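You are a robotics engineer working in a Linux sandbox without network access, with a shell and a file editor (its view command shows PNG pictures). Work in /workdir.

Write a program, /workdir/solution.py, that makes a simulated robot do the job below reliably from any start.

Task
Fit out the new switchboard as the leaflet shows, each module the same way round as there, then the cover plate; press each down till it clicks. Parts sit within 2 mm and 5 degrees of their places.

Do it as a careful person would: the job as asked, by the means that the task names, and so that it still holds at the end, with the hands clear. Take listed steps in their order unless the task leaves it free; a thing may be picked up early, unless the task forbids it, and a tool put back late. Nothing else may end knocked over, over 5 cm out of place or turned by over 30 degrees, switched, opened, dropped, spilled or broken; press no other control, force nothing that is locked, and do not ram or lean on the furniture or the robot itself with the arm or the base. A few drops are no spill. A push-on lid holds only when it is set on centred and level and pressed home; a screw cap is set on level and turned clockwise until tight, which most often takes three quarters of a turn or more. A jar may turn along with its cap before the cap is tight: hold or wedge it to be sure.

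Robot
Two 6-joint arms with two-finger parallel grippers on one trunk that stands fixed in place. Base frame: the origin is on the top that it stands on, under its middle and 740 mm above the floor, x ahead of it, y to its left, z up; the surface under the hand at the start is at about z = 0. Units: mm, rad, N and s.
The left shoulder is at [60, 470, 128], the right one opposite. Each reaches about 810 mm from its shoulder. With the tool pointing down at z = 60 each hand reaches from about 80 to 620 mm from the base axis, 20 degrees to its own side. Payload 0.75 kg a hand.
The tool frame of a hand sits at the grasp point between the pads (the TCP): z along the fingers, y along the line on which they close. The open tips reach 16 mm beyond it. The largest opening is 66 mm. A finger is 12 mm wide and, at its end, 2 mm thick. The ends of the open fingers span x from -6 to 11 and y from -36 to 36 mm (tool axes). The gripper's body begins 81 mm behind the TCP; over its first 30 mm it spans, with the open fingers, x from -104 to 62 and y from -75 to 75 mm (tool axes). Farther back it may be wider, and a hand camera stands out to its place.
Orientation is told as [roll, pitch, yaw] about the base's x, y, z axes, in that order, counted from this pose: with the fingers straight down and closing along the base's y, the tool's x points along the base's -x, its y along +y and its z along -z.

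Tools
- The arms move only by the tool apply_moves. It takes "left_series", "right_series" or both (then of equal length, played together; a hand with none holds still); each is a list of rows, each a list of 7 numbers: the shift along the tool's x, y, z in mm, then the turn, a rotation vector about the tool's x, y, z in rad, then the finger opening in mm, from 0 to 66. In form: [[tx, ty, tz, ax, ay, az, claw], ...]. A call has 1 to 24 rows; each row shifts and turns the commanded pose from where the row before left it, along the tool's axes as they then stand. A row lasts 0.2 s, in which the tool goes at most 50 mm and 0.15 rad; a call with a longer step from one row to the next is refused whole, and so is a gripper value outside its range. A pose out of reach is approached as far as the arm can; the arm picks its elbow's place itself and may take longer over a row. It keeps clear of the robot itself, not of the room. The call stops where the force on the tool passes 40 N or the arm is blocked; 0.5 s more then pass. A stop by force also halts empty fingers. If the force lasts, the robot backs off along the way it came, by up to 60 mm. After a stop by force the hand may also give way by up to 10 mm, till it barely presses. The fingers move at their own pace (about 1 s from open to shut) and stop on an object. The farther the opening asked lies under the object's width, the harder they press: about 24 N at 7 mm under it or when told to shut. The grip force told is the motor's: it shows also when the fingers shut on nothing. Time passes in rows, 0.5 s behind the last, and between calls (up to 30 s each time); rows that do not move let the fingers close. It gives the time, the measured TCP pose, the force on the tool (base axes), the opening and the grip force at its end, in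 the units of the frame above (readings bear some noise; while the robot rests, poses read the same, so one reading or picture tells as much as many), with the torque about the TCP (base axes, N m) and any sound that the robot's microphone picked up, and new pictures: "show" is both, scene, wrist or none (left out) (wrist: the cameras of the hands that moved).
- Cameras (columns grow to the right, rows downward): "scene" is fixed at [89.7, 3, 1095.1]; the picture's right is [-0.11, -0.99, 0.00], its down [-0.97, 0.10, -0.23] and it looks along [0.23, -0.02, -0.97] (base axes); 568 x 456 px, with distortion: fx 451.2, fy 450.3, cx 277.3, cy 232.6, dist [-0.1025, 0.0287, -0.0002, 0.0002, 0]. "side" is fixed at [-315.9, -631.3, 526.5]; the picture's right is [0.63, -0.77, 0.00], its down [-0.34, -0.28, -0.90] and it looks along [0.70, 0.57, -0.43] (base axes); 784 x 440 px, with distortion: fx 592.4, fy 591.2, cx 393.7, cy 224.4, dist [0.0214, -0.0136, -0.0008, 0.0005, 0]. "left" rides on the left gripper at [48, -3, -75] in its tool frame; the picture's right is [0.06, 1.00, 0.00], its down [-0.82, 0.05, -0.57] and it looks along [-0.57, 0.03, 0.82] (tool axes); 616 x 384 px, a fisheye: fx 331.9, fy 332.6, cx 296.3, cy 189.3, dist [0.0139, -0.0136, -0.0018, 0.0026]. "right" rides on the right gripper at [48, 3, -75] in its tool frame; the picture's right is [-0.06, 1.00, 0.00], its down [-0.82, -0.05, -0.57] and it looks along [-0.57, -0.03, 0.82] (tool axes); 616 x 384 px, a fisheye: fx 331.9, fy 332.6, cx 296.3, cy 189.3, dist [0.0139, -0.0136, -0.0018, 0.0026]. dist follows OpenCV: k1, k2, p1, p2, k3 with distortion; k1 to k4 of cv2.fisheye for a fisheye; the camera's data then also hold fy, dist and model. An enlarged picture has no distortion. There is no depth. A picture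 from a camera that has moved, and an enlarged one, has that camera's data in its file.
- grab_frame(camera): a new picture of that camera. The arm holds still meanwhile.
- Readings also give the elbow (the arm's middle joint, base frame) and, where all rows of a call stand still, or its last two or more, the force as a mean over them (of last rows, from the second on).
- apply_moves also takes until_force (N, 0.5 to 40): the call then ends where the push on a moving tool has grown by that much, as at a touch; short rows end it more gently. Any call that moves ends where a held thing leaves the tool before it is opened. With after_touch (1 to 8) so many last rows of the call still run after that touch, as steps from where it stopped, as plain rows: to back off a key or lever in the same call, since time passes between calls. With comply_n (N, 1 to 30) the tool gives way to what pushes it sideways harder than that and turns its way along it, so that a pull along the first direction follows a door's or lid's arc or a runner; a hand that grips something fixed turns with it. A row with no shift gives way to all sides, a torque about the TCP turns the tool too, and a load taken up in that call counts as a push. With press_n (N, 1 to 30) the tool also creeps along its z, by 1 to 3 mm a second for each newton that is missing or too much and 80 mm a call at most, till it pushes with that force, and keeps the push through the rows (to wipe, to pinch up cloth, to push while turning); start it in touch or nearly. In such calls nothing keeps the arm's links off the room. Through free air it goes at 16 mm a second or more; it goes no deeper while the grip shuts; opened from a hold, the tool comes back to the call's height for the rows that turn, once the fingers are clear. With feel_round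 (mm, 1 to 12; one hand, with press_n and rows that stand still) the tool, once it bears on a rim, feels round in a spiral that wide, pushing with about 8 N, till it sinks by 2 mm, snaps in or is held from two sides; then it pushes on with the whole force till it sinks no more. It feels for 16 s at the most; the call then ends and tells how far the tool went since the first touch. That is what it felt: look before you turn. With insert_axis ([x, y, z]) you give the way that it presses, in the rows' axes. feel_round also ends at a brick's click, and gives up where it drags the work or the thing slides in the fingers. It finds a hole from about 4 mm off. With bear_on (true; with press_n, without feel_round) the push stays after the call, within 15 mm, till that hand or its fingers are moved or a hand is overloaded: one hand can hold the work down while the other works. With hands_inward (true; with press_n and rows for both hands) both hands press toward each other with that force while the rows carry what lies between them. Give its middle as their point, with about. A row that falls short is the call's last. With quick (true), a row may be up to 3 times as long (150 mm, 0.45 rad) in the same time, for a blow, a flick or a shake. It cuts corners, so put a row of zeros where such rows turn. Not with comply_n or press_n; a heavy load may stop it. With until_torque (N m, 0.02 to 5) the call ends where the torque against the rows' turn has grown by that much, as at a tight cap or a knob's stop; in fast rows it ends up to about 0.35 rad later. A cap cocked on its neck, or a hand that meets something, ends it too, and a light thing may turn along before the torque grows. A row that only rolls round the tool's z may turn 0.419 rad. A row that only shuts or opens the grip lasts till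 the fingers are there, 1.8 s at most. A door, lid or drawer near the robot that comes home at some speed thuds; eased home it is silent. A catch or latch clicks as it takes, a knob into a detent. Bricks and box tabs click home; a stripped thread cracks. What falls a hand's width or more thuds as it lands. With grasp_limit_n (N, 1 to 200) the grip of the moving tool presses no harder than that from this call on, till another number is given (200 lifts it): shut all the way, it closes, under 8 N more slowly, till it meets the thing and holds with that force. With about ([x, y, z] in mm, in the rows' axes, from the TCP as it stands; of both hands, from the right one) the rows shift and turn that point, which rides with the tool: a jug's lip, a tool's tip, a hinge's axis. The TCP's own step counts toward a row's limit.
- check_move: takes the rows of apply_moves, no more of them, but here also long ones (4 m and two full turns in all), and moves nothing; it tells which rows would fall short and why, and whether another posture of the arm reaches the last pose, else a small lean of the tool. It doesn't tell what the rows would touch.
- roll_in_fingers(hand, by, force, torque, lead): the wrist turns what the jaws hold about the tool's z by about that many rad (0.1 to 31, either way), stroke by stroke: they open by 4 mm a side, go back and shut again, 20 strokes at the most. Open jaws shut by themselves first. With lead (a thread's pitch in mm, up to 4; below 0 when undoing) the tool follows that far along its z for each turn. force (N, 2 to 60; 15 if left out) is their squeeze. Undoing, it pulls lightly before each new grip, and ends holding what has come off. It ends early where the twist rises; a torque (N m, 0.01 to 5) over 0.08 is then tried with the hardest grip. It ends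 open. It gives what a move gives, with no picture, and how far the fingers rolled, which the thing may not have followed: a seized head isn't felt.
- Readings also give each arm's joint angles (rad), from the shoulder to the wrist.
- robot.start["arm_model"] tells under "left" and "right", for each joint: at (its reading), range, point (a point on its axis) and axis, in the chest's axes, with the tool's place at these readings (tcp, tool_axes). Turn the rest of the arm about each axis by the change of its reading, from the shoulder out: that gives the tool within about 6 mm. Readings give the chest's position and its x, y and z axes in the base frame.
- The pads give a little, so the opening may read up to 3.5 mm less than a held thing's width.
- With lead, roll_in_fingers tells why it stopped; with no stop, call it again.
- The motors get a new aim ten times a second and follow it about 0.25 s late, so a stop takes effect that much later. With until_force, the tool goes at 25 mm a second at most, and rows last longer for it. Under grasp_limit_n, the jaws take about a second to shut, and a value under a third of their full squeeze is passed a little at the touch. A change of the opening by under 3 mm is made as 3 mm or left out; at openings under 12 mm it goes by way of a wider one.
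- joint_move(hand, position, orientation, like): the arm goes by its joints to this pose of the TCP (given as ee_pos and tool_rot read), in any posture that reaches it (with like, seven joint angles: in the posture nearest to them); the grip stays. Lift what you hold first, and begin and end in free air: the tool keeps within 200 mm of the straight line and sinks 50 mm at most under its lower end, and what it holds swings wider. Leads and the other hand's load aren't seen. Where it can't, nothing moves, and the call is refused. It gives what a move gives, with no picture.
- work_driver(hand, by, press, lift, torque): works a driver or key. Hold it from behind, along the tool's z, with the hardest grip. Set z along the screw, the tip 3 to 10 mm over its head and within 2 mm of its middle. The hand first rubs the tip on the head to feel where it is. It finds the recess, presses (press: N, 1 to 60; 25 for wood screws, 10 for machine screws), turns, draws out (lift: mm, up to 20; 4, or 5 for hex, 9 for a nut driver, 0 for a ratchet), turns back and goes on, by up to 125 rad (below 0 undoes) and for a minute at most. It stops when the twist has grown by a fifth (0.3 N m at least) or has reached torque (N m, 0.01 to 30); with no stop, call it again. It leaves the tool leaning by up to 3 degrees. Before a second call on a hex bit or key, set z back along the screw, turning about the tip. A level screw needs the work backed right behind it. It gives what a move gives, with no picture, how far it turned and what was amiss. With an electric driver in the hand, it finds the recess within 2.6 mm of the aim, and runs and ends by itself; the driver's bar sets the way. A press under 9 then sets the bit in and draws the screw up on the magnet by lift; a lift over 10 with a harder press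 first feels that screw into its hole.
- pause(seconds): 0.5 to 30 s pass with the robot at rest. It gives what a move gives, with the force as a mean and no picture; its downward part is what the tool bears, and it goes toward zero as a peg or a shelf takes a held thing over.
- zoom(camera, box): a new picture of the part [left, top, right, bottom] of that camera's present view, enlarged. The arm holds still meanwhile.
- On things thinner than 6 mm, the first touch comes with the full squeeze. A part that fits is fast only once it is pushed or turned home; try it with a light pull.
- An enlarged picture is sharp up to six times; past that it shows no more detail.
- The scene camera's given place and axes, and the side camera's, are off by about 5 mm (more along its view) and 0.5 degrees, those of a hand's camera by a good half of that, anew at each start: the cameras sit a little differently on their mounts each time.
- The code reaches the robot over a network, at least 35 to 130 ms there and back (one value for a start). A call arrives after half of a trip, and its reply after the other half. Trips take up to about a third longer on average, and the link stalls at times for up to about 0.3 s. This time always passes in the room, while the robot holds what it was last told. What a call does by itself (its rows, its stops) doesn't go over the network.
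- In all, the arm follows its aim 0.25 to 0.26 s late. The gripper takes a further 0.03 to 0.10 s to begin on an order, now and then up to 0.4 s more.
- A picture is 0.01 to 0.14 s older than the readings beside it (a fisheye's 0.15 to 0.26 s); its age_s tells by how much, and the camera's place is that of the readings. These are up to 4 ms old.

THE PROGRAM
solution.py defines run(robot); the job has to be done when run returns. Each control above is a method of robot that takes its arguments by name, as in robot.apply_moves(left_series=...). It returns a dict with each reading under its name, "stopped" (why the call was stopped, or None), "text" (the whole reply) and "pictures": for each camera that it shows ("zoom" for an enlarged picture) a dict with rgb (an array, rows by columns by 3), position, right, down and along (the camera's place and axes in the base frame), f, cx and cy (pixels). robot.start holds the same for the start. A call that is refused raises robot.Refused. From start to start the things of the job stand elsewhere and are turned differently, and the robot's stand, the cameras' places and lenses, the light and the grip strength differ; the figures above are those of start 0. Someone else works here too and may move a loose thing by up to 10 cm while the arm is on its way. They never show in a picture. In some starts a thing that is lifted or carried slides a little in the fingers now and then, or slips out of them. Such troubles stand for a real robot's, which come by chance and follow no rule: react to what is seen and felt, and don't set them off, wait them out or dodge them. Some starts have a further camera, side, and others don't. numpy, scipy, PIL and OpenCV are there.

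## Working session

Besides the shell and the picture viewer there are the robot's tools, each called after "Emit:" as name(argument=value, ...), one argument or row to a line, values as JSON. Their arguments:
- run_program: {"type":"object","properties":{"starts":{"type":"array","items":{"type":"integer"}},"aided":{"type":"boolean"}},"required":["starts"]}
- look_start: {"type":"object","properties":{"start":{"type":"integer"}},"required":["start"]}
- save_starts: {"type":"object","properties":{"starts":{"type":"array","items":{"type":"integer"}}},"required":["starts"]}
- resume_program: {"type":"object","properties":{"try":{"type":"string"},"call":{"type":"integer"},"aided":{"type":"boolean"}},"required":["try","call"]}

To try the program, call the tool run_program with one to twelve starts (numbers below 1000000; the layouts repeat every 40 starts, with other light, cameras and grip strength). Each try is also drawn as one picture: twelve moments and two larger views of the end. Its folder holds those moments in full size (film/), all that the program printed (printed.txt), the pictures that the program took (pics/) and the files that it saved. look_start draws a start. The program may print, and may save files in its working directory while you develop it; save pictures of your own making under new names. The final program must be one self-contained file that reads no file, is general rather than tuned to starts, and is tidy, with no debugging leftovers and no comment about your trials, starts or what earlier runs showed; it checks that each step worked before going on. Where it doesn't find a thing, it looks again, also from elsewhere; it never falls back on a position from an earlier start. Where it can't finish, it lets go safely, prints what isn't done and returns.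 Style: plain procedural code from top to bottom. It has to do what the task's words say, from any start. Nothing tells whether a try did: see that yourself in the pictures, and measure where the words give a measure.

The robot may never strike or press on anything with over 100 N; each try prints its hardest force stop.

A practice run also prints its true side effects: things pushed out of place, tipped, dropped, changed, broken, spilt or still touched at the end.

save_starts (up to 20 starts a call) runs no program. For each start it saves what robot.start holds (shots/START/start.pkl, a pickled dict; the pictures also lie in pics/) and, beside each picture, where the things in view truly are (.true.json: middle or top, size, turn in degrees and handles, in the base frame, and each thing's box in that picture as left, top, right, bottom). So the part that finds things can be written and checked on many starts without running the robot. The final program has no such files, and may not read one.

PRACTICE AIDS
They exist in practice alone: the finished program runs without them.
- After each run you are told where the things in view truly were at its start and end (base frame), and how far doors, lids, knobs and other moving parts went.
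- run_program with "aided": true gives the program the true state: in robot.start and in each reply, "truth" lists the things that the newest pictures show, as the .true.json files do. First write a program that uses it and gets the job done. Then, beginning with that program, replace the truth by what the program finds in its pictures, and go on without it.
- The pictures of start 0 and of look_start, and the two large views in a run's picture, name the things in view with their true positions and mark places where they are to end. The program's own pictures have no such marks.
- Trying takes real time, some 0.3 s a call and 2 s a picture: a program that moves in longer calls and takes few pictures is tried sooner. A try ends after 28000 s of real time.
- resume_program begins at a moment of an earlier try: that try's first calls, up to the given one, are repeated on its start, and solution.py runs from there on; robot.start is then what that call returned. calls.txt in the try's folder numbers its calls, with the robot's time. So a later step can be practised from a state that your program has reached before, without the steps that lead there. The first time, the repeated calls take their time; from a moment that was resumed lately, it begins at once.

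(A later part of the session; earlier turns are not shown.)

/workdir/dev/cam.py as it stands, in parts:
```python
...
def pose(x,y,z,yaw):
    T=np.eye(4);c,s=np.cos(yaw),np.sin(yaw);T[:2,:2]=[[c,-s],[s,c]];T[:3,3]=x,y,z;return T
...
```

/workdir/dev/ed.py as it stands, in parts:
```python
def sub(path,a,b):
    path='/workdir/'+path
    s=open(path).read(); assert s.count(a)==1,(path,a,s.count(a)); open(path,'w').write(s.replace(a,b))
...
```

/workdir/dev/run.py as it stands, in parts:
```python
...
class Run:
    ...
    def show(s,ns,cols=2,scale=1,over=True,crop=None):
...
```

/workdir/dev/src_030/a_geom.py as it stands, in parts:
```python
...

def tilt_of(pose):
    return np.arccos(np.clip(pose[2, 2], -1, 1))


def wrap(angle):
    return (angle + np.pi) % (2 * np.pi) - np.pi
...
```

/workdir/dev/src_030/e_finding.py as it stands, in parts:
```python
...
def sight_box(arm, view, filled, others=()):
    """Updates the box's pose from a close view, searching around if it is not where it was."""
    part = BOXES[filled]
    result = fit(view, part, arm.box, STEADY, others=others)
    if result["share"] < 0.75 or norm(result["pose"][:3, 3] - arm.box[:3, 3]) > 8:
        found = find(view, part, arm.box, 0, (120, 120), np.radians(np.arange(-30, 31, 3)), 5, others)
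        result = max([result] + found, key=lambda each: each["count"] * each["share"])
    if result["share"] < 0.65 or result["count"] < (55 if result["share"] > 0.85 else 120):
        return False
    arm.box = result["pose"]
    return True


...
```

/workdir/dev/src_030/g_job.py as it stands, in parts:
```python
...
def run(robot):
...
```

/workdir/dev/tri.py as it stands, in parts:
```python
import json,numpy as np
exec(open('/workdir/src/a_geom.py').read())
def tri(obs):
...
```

View /workdir/v/a.png

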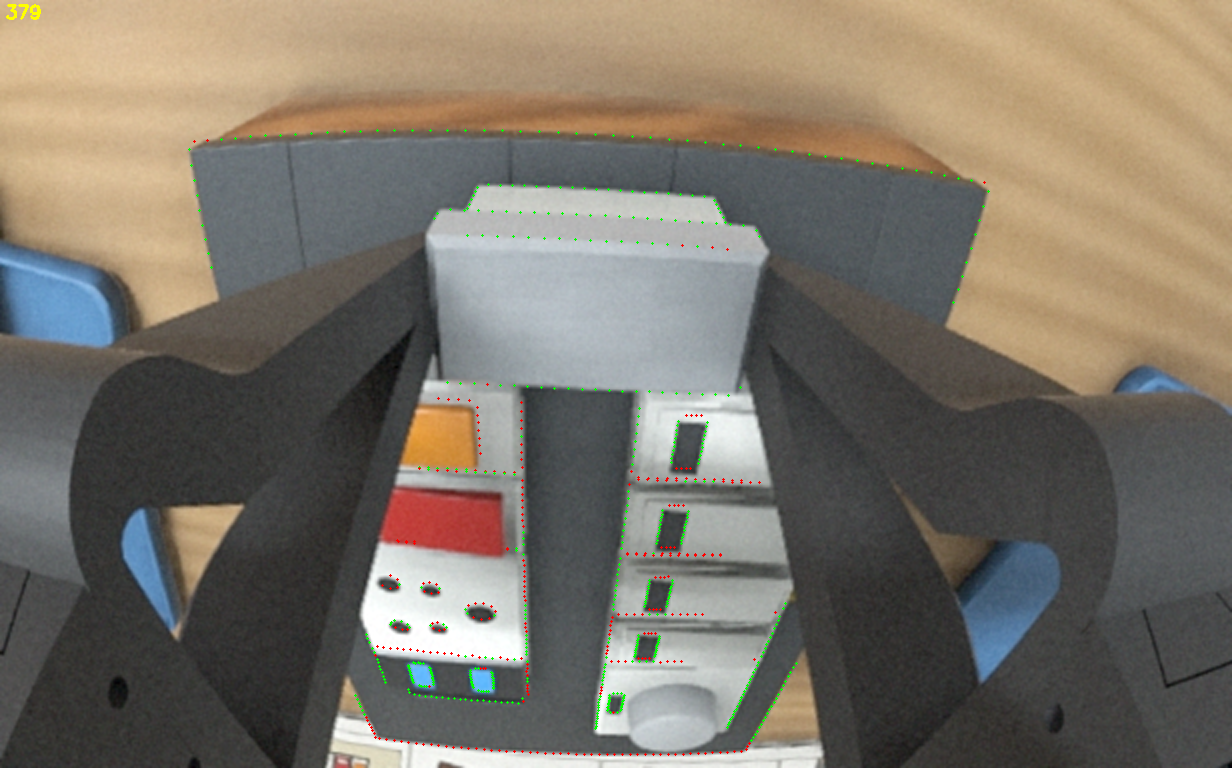

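```bash
cd /workdir && python3 - <<'E'
exec(open('dev/ed.py').read())
sub('src/e_finding.py','''    if result["share"] < 0.65 or result["count"] < (55 if result["share"] > 0.85 else 120):
        return False
    arm.box = result["pose"]
    return True
''','''    seen = any(result["share"] > share and result["count"] > count
               for share, count in ((0.85, 55), (0.65, 120), (0.56, 350)))
    if seen:
        arm.box = result["pose"]
    return seen
''')
E
cat build.sh; ./build.sh; head -20 solution.py; wc solution.py; cat > dev/unused.py <<'E'
import ast,collections,re
src=open('/workdir/solution.py').read(); t=ast.parse(src)
loads=collections.Counter(n.id for n in ast.walk(t) if isinstance(n,ast.Name) and isinstance(n.ctx,ast.Load))
for n in t.body:
    names=[]
    if isinstance(n,ast.FunctionDef): names=[n.name]
    elif isinstance(n,ast.Assign): names=[x.id for tt in n.targets for x in ast.walk(tt) if isinstance(x,ast.Name)]
    elif isinstance(n,(ast.Import,ast.ImportFrom)): names=[(a.asname or a.name) for a in n.names]
    for k in names:
        if not loads[k]: print('unused top',k)
for f in ast.walk(t):
    if isinstance(f,ast.FunctionDef):
        l={n.id for n in ast.walk(f) if isinstance(n,ast.Name) and isinstance(n.ctx,ast.Load)}
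        s={n.id for n in ast.walk(f) if isinstance(n,ast.Name) and isinstance(n.ctx,ast.Store)}|{a.arg for a in f.args.args}
        for k in s-l-{'_'}: print('unused in',f.name,k)
attrs=collections.Counter((n.attr) for n in ast.walk(t) if isinstance(n,ast.Attribute) and isinstance(n.ctx,ast.Load))
for n in ast.walk(t):
    if isinstance(n,ast.Call) and getattr(n.func,'id','')=='SimpleNamespace':
        for k in n.keywords:
            if not attrs[k.arg]: print('unused attr',k.arg)
print('max line',max(map(len,src.splitlines())), 'prints',len(re.findall(r'\bprint\(',src)),'open',len(re.findall(r'\bopen\(',src)))
E
python3 dev/unused.py
```

```text
#!/bin/sh
# build.sh [extra files]: solution.py = src/*.py + extras
cd /workdir; cat src/*.py "$@" > solution.py; python3 -m py_compile solution.py
import itertools
from types import SimpleNamespace

import cv2
import numpy as np
from scipy.linalg import block_diag
from scipy.optimize import least_squares
from scipy.spatial.transform import Rotation

# ---------------------------------------------------------------- geometry

UP = np.array([0.0, 0.0, 1.0])
DOWN_AXES = np.diag([-1.0, 1.0, -1.0])


def turn(vector):
    return cv2.Rodrigues(np.asarray(vector, float))[0]


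def turn_vector(matrix):
 1382  8183 61326 solution.py
unused top tilt_of
unused top run
max line 118 prints 1 open 0
```

```bash
cd /workdir && python3 - <<'E'
exec(open('dev/ed.py').read())
sub('src/a_geom.py','''def tilt_of(pose):
    return np.arccos(np.clip(pose[2, 2], -1, 1))


''','')
sub('src/a_geom.py','import itertools\n','''"""Fits the ten modules into the switchboard in the leaflet's order, then the cover plate.

All parts are found by fitting their edges to the pictures of the hands' cameras. Each arm first
calibrates its camera on its own fingers and its joints on the box. A part is then gripped, lined
up over its place with both in one picture, lowered, let go, and pressed till it is heard to click.
A module that one arm cannot take from the tray to its slot is handed on by way of the box's top.
"""

import itertools
''')
E
./build.sh; python3 dev/unused.py; grep -n "#" solution.py | cut -c1-130; cp -r src dev/src_032
```

```text
unused top run
max line 118 prints 1 open 0
18:# ---------------------------------------------------------------- geometry
102:# ---------------------------------------------------------------- the parts
103:# A shape holds points on its edges, solid blocks that hide what is behind them, and
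104:# coloured spots. An edge with a tone is higher in that mix of red, green and blue on
105:# its inner side; an edge without one takes any contrast.
117:# The leaflet's steps: kind and middle of its slot, with the box's triangle toward +y.
260:# A finger's outline in the tool's frame, with y counted from its pad.
281:# ---------------------------------------------------------------- seeing
282:# A view is a picture with "pose" (its camera in the base frame, as well as that is
283:# known), "pixels" (its colours as floats) and "free" (1 where no finger is in the way).
414:# Ranges of log(red / blue), of green's excess over both, and of green itself.
506:# ---------------------------------------------------------------- moving
507:# An arm keeps its last readings ("joints", "gap", "force"), how far its joints truly are
508:# from their readings ("error"), the tool's "pose" that follows from both, the angles it
509:# was last told ("aim"), and by how much those lead the joints through "sag" and friction.
679:# ---------------------------------------------------------------- finding things
684:# Places of the tool for an overview (x, y toward the arm's own side, yaw) and the x they show.
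820:# ---------------------------------------------------------------- handling
821:# A grip is the tool's pose over the point of a part where the fingertips are to be. The
822:# fingers close along the part's y (crosswise: along its x), and the tool may lean about
823:# that line to reach farther.
1010:# ---------------------------------------------------------------- the job
```

Emit:
run_program(
  starts=[112,113,114,116,117,118,119,120,121,122,123,124],
)

```text
start 112: the program ran to its end; ended at 538 s after 447 calls; force stops 0; side effects: none; picture: runs/032_start112/film.png
truly, at the start (base frame, mm): switchboard box middle [234.0, -29.0, 24.0], turned 68.0 degrees; white switch module middle [443.0, 403.0, 20.0], turned -94.0 degrees; white switch module middle [346.0, 248.0, 20.0], turned -94.0 degrees; white switch module middle [436.0, 297.0, 20.0], turned -94.0 degrees; white switch module middle [357.0, 408.0, 20.0], turned -94.0 degrees; fan regulator module middle [342.0, 188.0, 24.0], turned -94.0 degrees; pilot lamp module middle [439.0, 350.0, 19.0], turned -94.0 degrees; red switch module middle [350.0, 303.0, 20.0], turned -94.0 degrees; socket module middle [428.0, 182.0, 18.0], turned -94.0 degrees; charger module middle [432.0, 242.0, 18.0], turned -94.0 degrees; blank module middle [353.0, 355.0, 18.0], turned -94.0 degrees; cover plate middle [300.0, -400.0, 21.0], turned 97.0 degrees; cover tray middle [323.0, -335.0, 9.0], turned -86.0 degrees; module tray middle [392.0, 291.0, 6.0], turned -94.0 degrees; folded yellow baby t-shirt middle [270.0, -755.0, 30.0], turned -89.0 degrees; folded yellow baby t-shirt middle [278.0, -752.0, 10.0], turned -91.0 degrees
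truly, at the end (base frame, mm): switchboard box middle [234.0, -29.0, 24.0], turned 67.0 degrees; white switch module middle [205.0, -29.0, 45.0], turned 67.0 degrees; white switch module middle [187.0, -73.0, 45.0], turned 67.0 degrees; white switch module middle [196.0, -51.0, 45.0], turned 67.0 degrees; white switch module middle [214.0, -8.0, 45.0], turned 67.0 degrees; fan regulator module middle [228.0, 25.0, 49.0], turned 68.0 degrees; pilot lamp module middle [248.0, -98.0, 44.0], turned 67.0 degrees; red switch module middle [257.0, -76.0, 45.0], turned 68.0 degrees; socket module middle [270.0, -44.0, 43.0], turned 68.0 degrees; charger module middle [284.0, -11.0, 43.0], turned 67.0 degrees; blank module middle [293.0, 11.0, 43.0], turned 68.0 degrees; cover plate middle [240.0, -31.0, 51.0], turned 67.0 degrees; cover tray middle [323.0, -335.0, 9.0], turned -86.0 degrees; module tray middle [392.0, 291.0, 6.0], turned -94.0 degrees; folded yellow baby t-shirt middle [270.0, -755.0, 30.0], turned -89.0 degrees; folded yellow baby t-shirt middle [278.0, -752.0, 10.0], turned -91.0 degrees

start 113: the program ran to its end; ended at 693 s after 591 calls; force stops 0; side effects: none; picture: runs/032_start113/film.png
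truly, at the start (base frame, mm): switchboard box middle [306.0, -51.0, 24.0], turned 9.0 degrees; white switch module middle [440.0, 383.0, 20.0], turned -98.0 degrees; white switch module middle [334.0, 235.0, 20.0], turned -98.0 degrees; white switch module middle [427.0, 278.0, 20.0], turned -98.0 degrees; white switch module middle [355.0, 395.0, 20.0], turned -98.0 degrees; fan regulator module middle [326.0, 175.0, 24.0], turned -98.0 degrees; pilot lamp module middle [434.0, 331.0, 19.0], turned -98.0 degrees; red switch module middle [341.0, 289.0, 20.0], turned -98.0 degrees; socket module middle [412.0, 164.0, 18.0], turned -98.0 degrees; charger module middle [419.0, 224.0, 18.0], turned -98.0 degrees; blank module middle [348.0, 342.0, 18.0], turned -98.0 degrees; cover plate middle [360.0, -394.0, 21.0], turned 48.0 degrees; module tray middle [383.0, 275.0, 6.0], turned -98.0 degrees; switchboard leaflet middle [618.0, -13.0, 133.0], turned -90.0 degrees; cover tray middle [356.0, -319.0, 9.0], turned -73.0 degrees
truly, at the end (base frame, mm): switchboard box middle [306.0, -51.0, 24.0], turned 9.0 degrees; white switch module middle [290.0, -26.0, 45.0], turned 9.0 degrees; white switch module middle [244.0, -34.0, 45.0], turned 9.0 degrees; white switch module middle [267.0, -30.0, 45.0], turned 9.0 degrees; white switch module middle [313.0, -23.0, 45.0], turned 9.0 degrees; fan regulator module middle [348.0, -17.0, 49.0], turned 9.0 degrees; pilot lamp module middle [255.0, -99.0, 44.0], turned 10.0 degrees; red switch module middle [278.0, -95.0, 45.0], turned 10.0 degrees; socket module middle [312.0, -90.0, 43.0], turned 9.0 degrees; charger module middle [347.0, -84.0, 43.0], turned 9.0 degrees; blank module middle [370.0, -80.0, 43.0],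 turned 9.0 degrees; cover plate middle [307.0, -57.0, 51.0], turned 9.0 degrees; cover tray middle [355.0, -316.0, 9.0], turned -73.0 degrees; module tray middle [383.0, 275.0, 6.0], turned -98.0 degrees; folded yellow baby t-shirt middle [270.0, -755.0, 30.0], turned -89.0 degrees; folded yellow baby t-shirt middle [278.0, -752.0, 10.0], turned -91.0 degrees

start 114: the program ran to its end; ended at 539 s after 462 calls; force stops 0; side effects: none; picture: runs/032_start114/film.png
truly, at the start (base frame, mm): switchboard box middle [305.0, -16.0, 24.0], turned 167.0 degrees; white switch module middle [444.0, 401.0, 20.0], turned -88.0 degrees; white switch module middle [363.0, 237.0, 20.0], turned -88.0 degrees; white switch module middle [448.0, 295.0, 20.0], turned -88.0 degrees; white switch module middle [358.0, 398.0, 20.0], turned -88.0 degrees; fan regulator module middle [365.0, 177.0, 24.0], turned -88.0 degrees; pilot lamp module middle [446.0, 348.0, 19.0], turned -88.0 degrees; red switch module middle [362.0, 292.0, 20.0], turned -88.0 degrees; socket module middle [451.0, 180.0, 18.0], turned -88.0 degrees; charger module middle [449.0, 240.0, 18.0], turned -88.0 degrees; blank module middle [360.0, 345.0, 18.0], turned -88.0 degrees; cover plate middle [363.0, -386.0, 22.0], turned -69.0 degrees; module tray middle [405.0, 284.0, 6.0], turned -88.0 degrees; switchboard leaflet middle [631.0, -34.0, 133.0], turned -89.0 degrees; cover tray middle [349.0, -292.0, 9.0], turned -96.0 degrees
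truly, at the end (base frame, mm): switchboard box middle [305.0, -16.0, 24.0], turned 167.0 degrees; white switch module middle [333.0, -50.0, 45.0], turned 167.0 degrees; white switch module middle [356.0, -56.0, 45.0], turned 167.0 degrees; white switch module middle [310.0, -45.0, 45.0], turned 167.0 degrees; white switch module middle [287.0, -40.0, 45.0], turned 167.0 degrees; fan regulator module middle [253.0, -32.0, 49.0], turned 167.0 degrees; pilot lamp module middle [371.0, 8.0, 44.0], turned 167.0 degrees; red switch module middle [348.0, 14.0, 45.0], turned 167.0 degrees; socket module middle [314.0, 22.0, 43.0], turned 167.0 degrees; charger module middle [279.0, 30.0, 43.0], turned 167.0 degrees; blank module middle [256.0, 35.0, 43.0], turned 167.0 degrees; cover plate middle [306.0, -10.0, 51.0], turned -13.0 degrees; cover tray middle [351.0, -289.0, 9.0], turned -96.0 degrees; module tray middle [405.0, 284.0, 6.0], turned -88.0 degrees; folded yellow baby t-shirt middle [270.0, -755.0, 30.0], turned -89.0 degrees; folded yellow baby t-shirt middle [278.0, -752.0, 10.0], turned -91.0 degrees

start 116: the program ran to its end; ended at 640 s after 579 calls; force stops 0; side effects: none; picture: runs/032_start116/film.png
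truly, at the start (base frame, mm): switchboard box middle [307.0, -38.0, 24.0], turned -171.0 degrees; white switch module middle [425.0, 346.0, 20.0], turned -95.0 degrees; white switch module middle [325.0, 193.0, 20.0], turned -95.0 degrees; white switch module middle [415.0, 240.0, 20.0], turned -95.0 degrees; white switch module middle [339.0, 354.0, 20.0], turned -95.0 degrees; fan regulator module middle [319.0, 134.0, 24.0], turned -95.0 degrees; pilot lamp module middle [420.0, 293.0, 19.0], turned -95.0 degrees; red switch module middle [330.0, 248.0, 20.0], turned -95.0 degrees; socket module middle [405.0, 126.0, 18.0], turned -95.0 degrees; charger module middle [410.0, 186.0, 18.0], turned -95.0 degrees; blank module middle [335.0, 301.0, 18.0], turned -95.0 degrees; cover plate middle [383.0, -394.0, 18.0], turned -153.0 degrees; module tray middle [372.0, 235.0, 6.0], turned -95.0 degrees; switchboard leaflet middle [624.0, -42.0, 133.0], turned -89.0 degrees; cover tray middle [307.0, -381.0, 9.0], turned -68.0 degrees
truly, at the end (base frame, mm): switchboard box middle [307.0, -38.0, 24.0], turned -171.0 degrees; white switch module middle [346.0, -59.0, 45.0], turned -171.0 degrees; white switch module middle [322.0, -63.0, 45.0], turned -171.0 degrees; white switch module middle [299.0, -66.0, 45.0], turned -171.0 degrees; white switch module middle [369.0, -56.0, 45.0], turned -171.0 degrees; fan regulator module middle [264.0, -72.0, 49.0], turned -171.0 degrees; pilot lamp module middle [359.0, 9.0, 44.0], turned -171.0 degrees; red switch module middle [336.0, 6.0, 45.0], turned -171.0 degrees; socket module middle [301.0, 1.0, 43.0], turned -171.0 degrees; charger module middle [266.0, -5.0, 43.0], turned -171.0 degrees; blank module middle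 [243.0, -8.0, 43.0], turned -171.0 degrees; cover plate middle [306.0, -32.0, 51.0], turned 9.0 degrees; cover tray middle [307.0, -381.0, 9.0], turned -68.0 degrees; module tray middle [372.0, 235.0, 6.0], turned -95.0 degrees; folded yellow baby t-shirt middle [270.0, -755.0, 30.0], turned -89.0 degrees; folded yellow baby t-shirt middle [278.0, -752.0, 10.0], turned -91.0 degrees

start 117: the program ran to its end; ended at 549 s after 501 calls; force stops 0; side effects: none; picture: runs/032_start117/film.png
truly, at the start (base frame, mm): switchboard box middle [204.0, 52.0, 24.0], turned -178.0 degrees; white switch module middle [334.0, 438.0, 20.0], turned -99.0 degrees; white switch module middle [225.0, 292.0, 20.0], turned -99.0 degrees; white switch module middle [318.0, 334.0, 20.0], turned -99.0 degrees; white switch module middle [249.0, 451.0, 20.0], turned -99.0 degrees; fan regulator module middle [216.0, 233.0, 24.0], turned -99.0 degrees; pilot lamp module middle [326.0, 386.0, 19.0], turned -99.0 degrees; red switch module middle [233.0, 347.0, 20.0], turned -99.0 degrees; socket module middle [301.0, 220.0, 18.0], turned -99.0 degrees; charger module middle [310.0, 279.0, 18.0], turned -99.0 degrees; blank module middle [241.0, 399.0, 18.0], turned -99.0 degrees; cover plate middle [262.0, -295.0, 22.0], turned 56.0 degrees; switchboard leaflet middle [528.0, 25.0, 133.0], turned -90.0 degrees; cover tray middle [262.0, -207.0, 9.0], turned -87.0 degrees; module tray middle [274.0, 331.0, 6.0], turned -99.0 degrees
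truly, at the end (base frame, mm): switchboard box middle [205.0, 52.0, 24.0], turned -178.0 degrees; white switch module middle [217.0, 25.0, 45.0], turned -178.0 degrees; white switch module middle [194.0, 24.0, 45.0], turned -177.0 degrees; white switch module middle [241.0, 26.0, 45.0], turned -178.0 degrees; white switch module middle [264.0, 27.0, 45.0], turned -178.0 degrees; fan regulator module middle [158.0, 23.0, 49.0], turned -178.0 degrees; pilot lamp module middle [262.0, 93.0, 44.0], turned -178.0 degrees; red switch module middle [238.0, 92.0, 45.0], turned -178.0 degrees; socket module middle [203.0, 91.0, 43.0], turned -177.0 degrees; charger module middle [168.0, 89.0, 43.0], turned -178.0 degrees; blank module middle [145.0, 89.0, 43.0], turned -178.0 degrees; cover plate middle [204.0, 58.0, 51.0], turned 2.0 degrees; module tray middle [274.0, 331.0, 6.0], turned -99.0 degrees; cover tray middle [232.0, -211.0, 9.0], turned -71.0 degrees; folded yellow baby t-shirt middle [170.0, -705.0, 30.0], turned -89.0 degrees; folded yellow baby t-shirt middle [178.0, -702.0, 10.0], turned -91.0 degrees

start 118: the program ran to its end; ended at 537 s after 449 calls; force stops 0; side effects: none; picture: runs/032_start118/film.png
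truly, at the start (base frame, mm): switchboard box middle [374.0, 11.0, 24.0], turned 177.0 degrees; white switch module middle [400.0, 401.0, 20.0], turned -83.0 degrees; white switch module middle [334.0, 231.0, 20.0], turned -83.0 degrees; white switch module middle [413.0, 296.0, 20.0], turned -83.0 degrees; white switch module middle [315.0, 391.0, 20.0], turned -83.0 degrees; fan regulator module middle [341.0, 171.0, 24.0], turned -83.0 degrees; pilot lamp module middle [406.0, 348.0, 19.0], turned -83.0 degrees; red switch module middle [327.0, 286.0, 20.0], turned -83.0 degrees; socket module middle [426.0, 181.0, 18.0], turned -83.0 degrees; charger module middle [419.0, 241.0, 18.0], turned -83.0 degrees; blank module middle [321.0, 338.0, 18.0], turned -83.0 degrees; cover plate middle [283.0, -226.0, 18.0], turned -176.0 degrees; cover tray middle [311.0, -344.0, 9.0], turned -87.0 degrees; module tray middle [371.0, 282.0, 6.0], turned -83.0 degrees; folded yellow baby t-shirt middle [270.0, -755.0, 30.0], turned -89.0 degrees; folded yellow baby t-shirt middle [278.0, -752.0, 10.0], turned -91.0 degrees
truly, at the end (base frame, mm): switchboard box middle [374.0, 11.0, 24.0], turned 177.0 degrees; white switch module middle [407.0, -18.0, 45.0], turned 177.0 degrees; white switch module middle [384.0, -17.0, 45.0], turned 177.0 degrees; white switch module middle [431.0, -20.0, 45.0], turned 177.0 degrees; white switch module middle [360.0, -15.0, 45.0], turned 177.0 degrees; fan regulator module middle [325.0, -13.0, 49.0], turned 177.0 degrees; pilot lamp module middle [435.0, 46.0, 44.0], turned 177.0 degrees; red switch module middle [411.0, 48.0, 45.0], turned 177.0 degrees; socket module middle [376.0, 50.0, 43.0], turned 177.0 degrees; charger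 module middle [341.0, 52.0, 43.0], turned 177.0 degrees; blank module middle [317.0, 53.0, 43.0], turned 176.0 degrees; cover plate middle [374.0, 17.0, 51.0], turned -3.0 degrees; cover tray middle [311.0, -349.0, 9.0], turned -86.0 degrees; module tray middle [371.0, 282.0, 6.0], turned -83.0 degrees; folded yellow baby t-shirt middle [270.0, -755.0, 30.0], turned -89.0 degrees; folded yellow baby t-shirt middle [278.0, -752.0, 10.0], turned -91.0 degrees

start 119: the program ran to its end; ended at 556 s after 475 calls; force stops 0; side effects: none; picture: runs/032_start119/film.png
truly, at the start (base frame, mm): switchboard box middle [187.0, 13.0, 24.0], turned 3.0 degrees; white switch module middle [302.0, 434.0, 20.0], turned -91.0 degrees; white switch module middle [214.0, 274.0, 20.0], turned -91.0 degrees; white switch module middle [301.0, 328.0, 20.0], turned -91.0 degrees; white switch module middle [216.0, 435.0, 20.0], turned -91.0 degrees; fan regulator module middle [213.0, 214.0, 24.0], turned -91.0 degrees; pilot lamp module middle [301.0, 381.0, 19.0], turned -91.0 degrees; red switch module middle [215.0, 329.0, 20.0], turned -91.0 degrees; socket module middle [299.0, 213.0, 18.0], turned -91.0 degrees; charger module middle [300.0, 273.0, 18.0], turned -91.0 degrees; blank module middle [215.0, 382.0, 18.0], turned -91.0 degrees; cover plate middle [77.0, -224.0, 17.0], turned -54.0 degrees; module tray middle [257.0, 320.0, 6.0], turned -91.0 degrees; cover tray middle [178.0, -234.0, 9.0], turned -98.0 degrees; folded yellow baby t-shirt middle [120.0, -705.0, 30.0], turned -89.0 degrees; folded yellow baby t-shirt middle [128.0, -702.0, 10.0], turned -91.0 degrees
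truly, at the end (base frame, mm): switchboard box middle [187.0, 13.0, 24.0], turned 3.0 degrees; white switch module middle [197.0, 41.0, 45.0], turned 3.0 degrees; white switch module middle [174.0, 39.0, 45.0], turned 3.0 degrees; white switch module middle [127.0, 37.0, 45.0], turned 3.0 degrees; white switch module middle [150.0, 38.0, 45.0], turned 3.0 degrees; fan regulator module middle [233.0, 42.0, 49.0], turned 3.0 degrees; pilot lamp module middle [130.0, -29.0, 44.0], turned 3.0 degrees; red switch module middle [154.0, -28.0, 45.0], turned 3.0 degrees; socket module middle [189.0, -26.0, 43.0], turned 3.0 degrees; charger module middle [224.0, -24.0, 43.0], turned 3.0 degrees; blank module middle [248.0, -23.0, 43.0], turned 2.0 degrees; cover plate middle [187.0, 7.0, 51.0], turned 3.0 degrees; module tray middle [257.0, 320.0, 6.0], turned -91.0 degrees; cover tray middle [177.0, -234.0, 9.0], turned -98.0 degrees; folded yellow baby t-shirt middle [120.0, -705.0, 30.0], turned -89.0 degrees; folded yellow baby t-shirt middle [128.0, -702.0, 10.0], turned -91.0 degrees

start 120: the program ran to its end; ended at 520 s after 451 calls; force stops 0; side effects: none; picture: runs/032_start120/film.png
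truly, at the start (base frame, mm): switchboard box middle [333.0, -13.0, 24.0], turned -88.0 degrees; white switch module middle [407.0, 405.0, 20.0], turned -87.0 degrees; white switch module middle [329.0, 239.0, 20.0], turned -87.0 degrees; white switch module middle [412.0, 299.0, 20.0], turned -87.0 degrees; white switch module middle [321.0, 400.0, 20.0], turned -87.0 degrees; fan regulator module middle [332.0, 180.0, 24.0], turned -87.0 degrees; pilot lamp module middle [409.0, 352.0, 19.0], turned -87.0 degrees; red switch module middle [326.0, 294.0, 20.0], turned -87.0 degrees; socket module middle [418.0, 184.0, 18.0], turned -87.0 degrees; charger module middle [415.0, 244.0, 18.0], turned -87.0 degrees; blank module middle [323.0, 347.0, 18.0], turned -87.0 degrees; cover plate middle [293.0, -314.0, 17.0], turned -12.0 degrees; cover tray middle [369.0, -347.0, 9.0], turned -112.0 degrees; module tray middle [369.0, 288.0, 6.0], turned -87.0 degrees; folded yellow baby t-shirt middle [270.0, -755.0, 30.0], turned -89.0 degrees; folded yellow baby t-shirt middle [278.0, -752.0, 10.0], turned -91.0 degrees
truly, at the end (base frame, mm): switchboard box middle [333.0, -13.0, 24.0], turned -88.0 degrees; white switch module middle [359.0, 0.0, 45.0], turned -88.0 degrees; white switch module middle [359.0, 24.0, 45.0], turned -88.0 degrees; white switch module middle [358.0, 47.0, 45.0], turned -88.0 degrees; white switch module middle [360.0, -23.0, 45.0], turned -88.0 degrees; fan regulator module middle [362.0, -59.0, 49.0], turned -88.0 degrees; pilot lamp module middle [292.0, 45.0, 44.0], turned -88.0 degrees; red switch module middle [293.0, 21.0, 45.0], turned -88.0 degrees; socket module middle [294.0, -14.0, 43.0], turned -88.0 degrees; charger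 module middle [295.0, -49.0, 43.0], turned -88.0 degrees; blank module middle [296.0, -73.0, 43.0], turned -88.0 degrees; cover plate middle [327.0, -13.0, 51.0], turned 92.0 degrees; cover tray middle [369.0, -347.0, 9.0], turned -112.0 degrees; module tray middle [370.0, 288.0, 6.0], turned -87.0 degrees; folded yellow baby t-shirt middle [270.0, -755.0, 30.0], turned -89.0 degrees; folded yellow baby t-shirt middle [278.0, -752.0, 10.0], turned -91.0 degrees

start 121: the program ran to its end; ended at 566 s after 519 calls; force stops 0; side effects: none; picture: runs/032_start121/film.png
truly, at the start (base frame, mm): switchboard box middle [296.0, -33.0, 24.0], turned -168.0 degrees; white switch module middle [421.0, 380.0, 20.0], turned -93.0 degrees; white switch module middle [327.0, 224.0, 20.0], turned -93.0 degrees; white switch module middle [416.0, 274.0, 20.0], turned -93.0 degrees; white switch module middle [335.0, 385.0, 20.0], turned -93.0 degrees; fan regulator module middle [324.0, 164.0, 24.0], turned -93.0 degrees; pilot lamp module middle [418.0, 327.0, 19.0], turned -93.0 degrees; red switch module middle [330.0, 279.0, 20.0], turned -93.0 degrees; socket module middle [410.0, 160.0, 18.0], turned -93.0 degrees; charger module middle [413.0, 219.0, 18.0], turned -93.0 degrees; blank module middle [332.0, 332.0, 18.0], turned -93.0 degrees; cover plate middle [427.0, -418.0, 21.0], turned 160.0 degrees; switchboard leaflet middle [628.0, -19.0, 133.0], turned -91.0 degrees; module tray middle [372.0, 268.0, 6.0], turned -93.0 degrees; cover tray middle [338.0, -374.0, 9.0], turned -66.0 degrees
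truly, at the end (base frame, mm): switchboard box middle [296.0, -33.0, 24.0], turned -168.0 degrees; white switch module middle [359.0, -48.0, 45.0], turned -168.0 degrees; white switch module middle [336.0, -52.0, 45.0], turned -168.0 degrees; white switch module middle [313.0, -57.0, 45.0], turned -168.0 degrees; white switch module middle [290.0, -62.0, 45.0], turned -168.0 degrees; fan regulator module middle [256.0, -70.0, 49.0], turned -168.0 degrees; pilot lamp module middle [346.0, 17.0, 44.0], turned -168.0 degrees; red switch module middle [323.0, 12.0, 45.0], turned -168.0 degrees; socket module middle [288.0, 5.0, 43.0], turned -168.0 degrees; charger module middle [254.0, -3.0, 43.0], turned -168.0 degrees; blank module middle [231.0, -8.0, 43.0], turned -168.0 degrees; cover plate middle [295.0, -28.0, 51.0], turned -168.0 degrees; cover tray middle [341.0, -370.0, 9.0], turned -66.0 degrees; module tray middle [372.0, 268.0, 6.0], turned -93.0 degrees; folded yellow baby t-shirt middle [270.0, -755.0, 30.0], turned -89.0 degrees; folded yellow baby t-shirt middle [278.0, -752.0, 10.0], turned -91.0 degrees

start 122: the program ran to its end; ended at 591 s after 475 calls; force stops 0; side effects: none; picture: runs/032_start122/film.png
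truly, at the start (base frame, mm): switchboard box middle [237.0, -29.0, 24.0], turned 43.0 degrees; white switch module middle [432.0, 405.0, 20.0], turned -95.0 degrees; white switch module middle [332.0, 252.0, 20.0], turned -95.0 degrees; white switch module middle [423.0, 300.0, 20.0], turned -95.0 degrees; white switch module middle [346.0, 413.0, 20.0], turned -95.0 degrees; fan regulator module middle [327.0, 192.0, 24.0], turned -95.0 degrees; pilot lamp module middle [427.0, 352.0, 19.0], turned -95.0 degrees; red switch module middle [337.0, 307.0, 20.0], turned -95.0 degrees; socket module middle [413.0, 185.0, 18.0], turned -95.0 degrees; charger module middle [418.0, 245.0, 18.0], turned -95.0 degrees; blank module middle [342.0, 360.0, 18.0], turned -95.0 degrees; cover plate middle [329.0, -404.0, 19.0], turned 30.0 degrees; cover tray middle [336.0, -351.0, 9.0], turned -74.0 degrees; module tray middle [379.0, 294.0, 6.0], turned -95.0 degrees; folded yellow baby t-shirt middle [270.0, -755.0, 30.0], turned -89.0 degrees; folded yellow baby t-shirt middle [278.0, -752.0, 10.0], turned -91.0 degrees
truly, at the end (base frame, mm): switchboard box middle [237.0, -29.0, 24.0], turned 43.0 degrees; white switch module middle [228.0, -2.0, 45.0], turned 43.0 degrees; white switch module middle [193.0, -34.0, 45.0], turned 43.0 degrees; white switch module middle [176.0, -50.0, 45.0], turned 43.0 degrees; white switch module middle [210.0, -18.0, 45.0], turned 43.0 degrees; fan regulator module middle [253.0, 22.0, 49.0], turned 43.0 degrees; pilot lamp module middle [221.0, -98.0, 44.0], turned 43.0 degrees; red switch module middle [238.0, -82.0, 45.0], turned 43.0 degrees; socket module middle [264.0, -58.0, 43.0], turned 43.0 degrees; charger module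 middle [290.0, -34.0, 43.0], turned 43.0 degrees; blank module middle [307.0, -18.0, 43.0], turned 43.0 degrees; cover plate middle [242.0, -34.0, 51.0], turned 43.0 degrees; cover tray middle [336.0, -351.0, 9.0], turned -74.0 degrees; module tray middle [379.0, 294.0, 6.0], turned -95.0 degrees; folded yellow baby t-shirt middle [270.0, -755.0, 30.0], turned -89.0 degrees; folded yellow baby t-shirt middle [278.0, -752.0, 10.0], turned -91.0 degrees

start 123: the program ran to its end; ended at 506 s after 444 calls; force stops 0; side effects: none; picture: runs/032_start123/film.png
truly, at the start (base frame, mm): switchboard box middle [335.0, -8.0, 24.0], turned -179.0 degrees; white switch module middle [433.0, 385.0, 20.0], turned -94.0 degrees; white switch module middle [336.0, 231.0, 20.0], turned -94.0 degrees; white switch module middle [425.0, 279.0, 20.0], turned -94.0 degrees; white switch module middle [347.0, 391.0, 20.0], turned -94.0 degrees; fan regulator module middle [331.0, 171.0, 24.0], turned -94.0 degrees; pilot lamp module middle [429.0, 332.0, 19.0], turned -94.0 degrees; red switch module middle [340.0, 285.0, 20.0], turned -94.0 degrees; socket module middle [417.0, 165.0, 18.0], turned -94.0 degrees; charger module middle [422.0, 224.0, 18.0], turned -94.0 degrees; blank module middle [344.0, 338.0, 18.0], turned -94.0 degrees; cover plate middle [206.0, -211.0, 16.0], turned -175.0 degrees; module tray middle [382.0, 273.0, 6.0], turned -94.0 degrees; switchboard leaflet middle [625.0, 7.0, 133.0], turned -90.0 degrees; cover tray middle [301.0, -331.0, 9.0], turned -88.0 degrees
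truly, at the end (base frame, mm): switchboard box middle [335.0, -8.0, 24.0], turned -179.0 degrees; white switch module middle [323.0, -35.0, 45.0], turned -179.0 degrees; white switch module middle [394.0, -34.0, 45.0], turned -179.0 degrees; white switch module middle [370.0, -34.0, 45.0], turned -179.0 degrees; white switch module middle [347.0, -35.0, 45.0], turned -179.0 degrees; fan regulator module middle [288.0, -35.0, 49.0], turned -179.0 degrees; pilot lamp module middle [393.0, 32.0, 44.0], turned -179.0 degrees; red switch module middle [369.0, 32.0, 45.0], turned -179.0 degrees; socket module middle [334.0, 31.0, 43.0], turned -179.0 degrees; charger module middle [299.0, 31.0, 43.0], turned -179.0 degrees; blank module middle [275.0, 31.0, 43.0], turned -179.0 degrees; cover plate middle [335.0, -2.0, 51.0], turned 1.0 degrees; cover tray middle [300.0, -325.0, 9.0], turned -89.0 degrees; module tray middle [382.0, 273.0, 6.0], turned -94.0 degrees; folded yellow baby t-shirt middle [270.0, -755.0, 30.0], turned -89.0 degrees; folded yellow baby t-shirt middle [278.0, -752.0, 10.0], turned -91.0 degrees

start 124: the program ran to its end; ended at 528 s after 462 calls; force stops 0; side effects: none; picture: runs/032_start124/film.png
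truly, at the start (base frame, mm): switchboard box middle [315.0, -15.0, 24.0], turned 9.0 degrees; white switch module middle [417.0, 384.0, 20.0], turned -89.0 degrees; white switch module middle [332.0, 222.0, 20.0], turned -89.0 degrees; white switch module middle [418.0, 278.0, 20.0], turned -89.0 degrees; white switch module middle [331.0, 383.0, 20.0], turned -89.0 degrees; fan regulator module middle [333.0, 162.0, 24.0], turned -89.0 degrees; pilot lamp module middle [417.0, 331.0, 19.0], turned -89.0 degrees; red switch module middle [332.0, 277.0, 20.0], turned -89.0 degrees; socket module middle [419.0, 163.0, 18.0], turned -89.0 degrees; charger module middle [418.0, 223.0, 18.0], turned -89.0 degrees; blank module middle [331.0, 330.0, 18.0], turned -89.0 degrees; cover plate middle [316.0, -434.0, 22.0], turned -82.0 degrees; module tray middle [375.0, 269.0, 6.0], turned -89.0 degrees; switchboard leaflet middle [630.0, -60.0, 133.0], turned -89.0 degrees; cover tray middle [322.0, -336.0, 9.0], turned -74.0 degrees
truly, at the end (base frame, mm): switchboard box middle [315.0, -15.0, 24.0], turned 9.0 degrees; white switch module middle [299.0, 9.0, 45.0], turned 9.0 degrees; white switch module middle [276.0, 6.0, 45.0], turned 9.0 degrees; white switch module middle [253.0, 2.0, 45.0], turned 9.0 degrees; white switch module middle [323.0, 13.0, 45.0], turned 9.0 degrees; fan regulator module middle [357.0, 19.0, 49.0], turned 9.0 degrees; pilot lamp module middle [264.0, -63.0, 44.0], turned 9.0 degrees; red switch module middle [287.0, -60.0, 45.0], turned 9.0 degrees; socket module middle [322.0, -54.0, 43.0], turned 9.0 degrees; charger module middle [356.0, -48.0, 43.0], turned 9.0 degrees; blank module middle [380.0, -45.0, 43.0], turned 9.0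 degrees; cover plate middle [316.0, -21.0, 51.0], turned -171.0 degrees; cover tray middle [322.0, -336.0, 9.0], turned -74.0 degrees; module tray middle [375.0, 269.0, 6.0], turned -89.0 degrees; folded yellow baby t-shirt middle [270.0, -755.0, 30.0], turned -89.0 degrees; folded yellow baby t-shirt middle [278.0, -752.0, 10.0], turned -91.0 degrees
```

```bash
cd /workdir; n=$(grep -n "STEP 9" runs/027_start77/trace.txt | cut -d: -f1); tail -n +$n runs/027_start77/trace.txt | cut -c1-170 | head -40; c=$(grep "STEP 9" runs/027_start77/trace.txt | sed 's/#\([0-9]*\).*/\1/'); awk -F'[# ]' -v c=$c '$2>c && $2<c+40' runs/027_start77/replies.txt | grep -v "pause\|grab" | cut -c1-190
```

```text
#411 fit_module STEP 9 left True
#411 press_loose left left F=0.2
#416    find in 416 cover 0.99/m0.99/c0.99/408 [ 255.1 -294.8   17.3   -0.1   -0.1   55.9] | 0.75/m0.75/c0.98/301 [ 261.  -286.3   16.8   -0.5   -0.1   55.9]
#419    find in 419 cover 1.00/m1.00/c0.90/345 [ 255.5 -295.4   18.1   -0.1    0.2 -124.2] | 1.00/m1.00/c0.90/345 [ 255.5 -295.4   18.1   -0.1    0.2 -124.2]
#422    fit cover 1.00/m0.88/231 [ 255.2 -295.9   18.4   -0.     0.2 -124.2]
#425    fit cover 1.00/m0.89/233 [ 255.3 -296.    18.6   -0.     0.2 -124.3]
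#428    fit cover 1.00/m0.83/217 [ 255.5 -296.2   18.7   -0.     0.2 -124.3]
#431    fit cover 1.00/m0.76/201 [ 255.4 -296.    18.7   -0.     0.1 -124.3]
#432 grasp right cover True gap 20.1 lean 7 held [  0.9  -0.   -5.    0.1   7.7 179.9]
#435    fit cover 0.86/m0.56/146 [ 254.4 -297.6  130.    -0.2   -0.4 -123.8]
#435    fit cover 0.78/m0.47/124 [ 255.4 -296.   130.1   -0.2   -0.2 -123.8]
#435    fit cover 0.86/m0.56/146 [ 254.4 -297.6  130.    -0.2   -0.4 -123.8]
#435    fit cover 0.86/m0.56/146 [ 254.4 -297.6  130.    -0.2   -0.4 -123.8]
#435    fit cover 0.23/m0.16/41 [ 254.2 -296.7  123.    -0.1    0.  -123.7]
#435    fit cover 0.23/m0.16/41 [ 254.2 -296.7  123.    -0.1    0.  -123.7]
#435    fit cover 0.13/m0.09/22 [ 253.6 -297.3  120.9   -0.1   -0.5 -123.7]
#438 hold_over 80.0 -> [ 4.5  0.1 73.8  0.8 -0.1  0.6] F=-4.3
#440    fit cover 0.84/m0.54/143 [ 194.9   58.1  121.7    0.8   -0.  -177.4]
#440    fit cover 0.83/m0.52/136 [ 196.8   58.2  121.8    0.8    0.1 -177.4]
#440    fit cover 0.84/m0.54/143 [ 194.9   58.1  121.7    0.8   -0.  -177.4]
#440    fit cover 0.84/m0.54/143 [ 194.9   58.1  121.7    0.8   -0.  -177.4]
#440    fit cover 0.32/m0.22/57 [ 195.9   58.5  114.     1.7    0.8 -177.5]
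#440    fit cover 0.32/m0.22/57 [ 195.9   58.5  114.     1.7    0.8 -177.5]
#440    fit cover 0.34/m0.23/59 [ 194.6   58.4  113.8    1.8    0.2 -177.4]
#440    fit box10 0.85/m0.60/335 [ 199.1   57.1   47.5    0.    -0.1 -177.7]
#440 observe True held [ -0.6   0.   -5.6  -0.    6.9 180. ] at [ 4.3 -1.1 74.3  0.7  0.1  0.3]
#441 hold_over 40.0 -> [-4.8  2.  32.2  0.7 -0.3 -0.5] F=-0.8
#443    fit cover 0.79/m0.52/136 [ 205.6   55.4   80.1    0.7   -0.2 -178.2]
#443    fit cover 0.79/m0.52/136 [ 205.6   55.4   80.1    0.7   -0.2 -178.2]
#443    fit cover 0.78/m0.51/133 [ 205.6   55.4   80.1    0.7   -0.2 -178.2]
#443    fit cover 0.77/m0.50/132 [ 204.1   55.3   80.1    0.7   -0.3 -178.2]
#443    fit cover 0.31/m0.21/56 [ 204.9   55.8   72.     1.4    0.7 -178.3]
#443    fit cover 0.38/m0.26/67 [ 204.1   55.9   71.5    1.2   -0.  -178.2]
#443    fit cover 0.38/m0.26/67 [ 204.1   55.8   71.5    1.2   -0.  -178.2]
#443    fit box10 0.83/m0.50/271 [ 199.1   56.8   47.6   -0.2   -0.  -177.8]
#443 observe True held [  1.   -0.   -5.6  -0.1   7.  179.9] at [-6.4  1.6 32.6  0.9 -0.2 -0.4]
#444 hold_over 40.0 -> [ 2.2 -0.6 40.7 -0.3 -0.2  0.2] F=-0.3
#446    fit cover 0.77/m0.50/130 [ 196.8   57.2   88.4   -0.5   -0.1 -177.5]
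#446    fit cover 0.77/m0.50/130 [ 196.8   57.2   88.4   -0.5   -0.2 -177.5]
#446    fit cover 0.77/m0.50/130 [ 196.8   57.2   88.4   -0.5   -0.1 -177.5]
#412 t=477.1 w=0.0+1.3 apply_moves left rows=3 claw=0 p=[148.7, 92.1, 126.6] rot=[0.014, 0.277, 0.042] F=[-0.8, -0.5, -5.2] gap=0.0 grip=14.8 q=[1.208, 0.204, 0.0, 1.676, 0.265, 1.372, 1.18]
#413 t=479.7 w=0.0+2.3 apply_moves left rows=10 claw=0 p=[235.0, 438.7, 202.2] rot=[-0.021, 0.008, 0.0] F=[1.3, -0.4, -5.1] gap=0.0 grip=14.9 q=[0.152, -0.602, 0.0, 2.197, 0.023, 1.553, 0.15
#414 t=480.9 w=0.0+1.4 apply_moves right rows=3 claw=66 p=[203.8, -342.2, 186.8] rot=[-0.004, -0.004, -0.032] F=[-2.6, -1.4, -1.2] gap=66.0 grip=0.0 q=[0.731, -0.552, 0.0, 2.217, -0.003, 1.4
#417 t=484.6 w=0.1+2.8 apply_moves right rows=8 claw=66 p=[263.4, -286.4, 131.0] rot=[-0.014, 0.103, 0.939] F=[-4.3, -4.1, -0.6] gap=66.0 grip=0.1 q=[0.757, -0.157, 0.0, 2.08, -0.033, 1.316,
#420 t=487.5 w=0.1+2.0 apply_moves right rows=5 claw=37 p=[266.4, -285.7, 58.0] rot=[-0.011, 0.091, 0.941] F=[0.3, 0.1, 3.4] gap=37.1 grip=0.1 q=[0.749, -0.035, 0.0, 2.22, -0.033, 1.044, -0.
#423 t=489.6 w=0.0+0.8 apply_moves right rows=1 claw=37 p=[263.2, -287.9, 55.2] rot=[-0.009, 0.102, 0.939] F=[1.0, 0.5, 3.2] gap=37.1 grip=0.1 q=[0.752, -0.033, 0.0, 2.231, -0.033, 1.042, -0
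#426 t=492.3 w=0.0+1.9 apply_moves right rows=4 claw=37 p=[261.5, -287.9, 30.7] rot=[-0.009, 0.105, 0.939] F=[1.2, 0.6, 3.8] gap=37.1 grip=0.0 q=[0.756, 0.021, 0.0, 2.267, -0.033, 0.955, -0.
#429 t=494.4 w=0.0+1.1 apply_moves right rows=1 claw=37 p=[261.9, -288.0, 28.0] rot=[-0.007, 0.107, 0.939] F=[-0.4, 0.1, 2.8] gap=37.1 grip=0.1 q=[0.752, 0.03, 0.0, 2.269, -0.033, 0.948, -0.
#432 t=496.9 w=0.0+1.9 apply_moves right rows=1 claw=0 p=[264.4, -288.3, 26.8] rot=[-0.014, 0.098, 0.915] F=[3.8, 3.4, 3.4] gap=20.1 grip=29.2 q=[0.749, 0.03, 0.0, 2.271, -0.037, 0.934, -0.1
#433 t=498.6 w=0.0+2.9 apply_moves right rows=5 claw=0 p=[262.4, -288.6, 137.9] rot=[-0.007, 0.105, 0.948] F=[1.6, 1.3, -6.0] gap=20.1 grip=28.8 q=[0.75, -0.168, 0.0, 2.07, -0.028, 1.342, -0
#436 t=501.1 w=0.1+2.1 apply_moves right rows=3 claw=0 p=[272.0, -204.4, 142.1] rot=[-0.009, 0.103, 0.946] F=[-5.2, -4.5, -4.6] gap=20.1 grip=29.1 q=[0.904, 0.044, 0.0, 1.813, -0.012, 1.388,
#437 t=503.3 w=0.0+3.5 apply_moves right rows=7 claw=0 p=[278.0, -205.5, 139.5] rot=[0.014, 0.107, 0.002] F=[6.4, 6.3, 0.1] gap=20.1 grip=29.1 q=[0.831, 0.028, 0.0, 1.841, 0.091, 1.337, 0.80
#438 t=505.3 w=0.0+3.7 apply_moves right rows=7 claw=0 p=[201.5, 63.8, 127.9] rot=[0.007, 0.114, 0.009] F=[-4.4, -14.3, -4.3] gap=20.1 grip=29.3 q=[1.272, 0.819, 0.0, 0.63, 0.112, 1.721, 1.2
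#441 t=507.7 w=0.2+1.8 apply_moves right rows=1 claw=0 p=[211.7, 61.6, 86.8] rot=[0.007, 0.117, -0.005] F=[6.7, 18.5, -0.8] gap=20.1 grip=29.0 q=[1.251, 0.81, 0.0, 0.782, 0.113, 1.58, 1.257]
#444 t=510.1 w=0.2+1.7 apply_moves right rows=1 claw=0 p=[203.0, 63.4, 95.5] rot=[0.028, 0.117, 0.009] F=[5.6, 20.4, -0.3] gap=20.1 grip=28.9 q=[1.265, 0.782, 0.0, 0.806, 0.12, 1.564, 1.257]
#447 t=513.4 w=0.2+3.1 apply_moves right rows=6 claw=0 p=[205.7, 63.8, 82.1] rot=[0.037, 0.108, 0.0] F=[-0.2, 3.8, 2.4] gap=20.1 grip=28.9 q=[1.264, 0.78, 0.0, 0.855, 0.115, 1.506, 1.257]
#450 t=515.9 w=0.2+1.8 apply_moves right rows=2 claw=0 p=[205.2, 62.7, 73.8] rot=[0.021, 0.117, 0.007] F=[-5.0, -13.1, -2.9] gap=20.1 grip=29.2 q=[1.262, 0.794, 0.0, 0.855, 0.119, 1.51, 1.24
```

```bash
cd /workdir && python3 -W ignore - <<'E'
exec(open('/workdir/dev/run.py').read()); R=Run('027_start77'); R.show([416,419,425,428,431,435],2,1,False)
E
```

```text
(no output)
```

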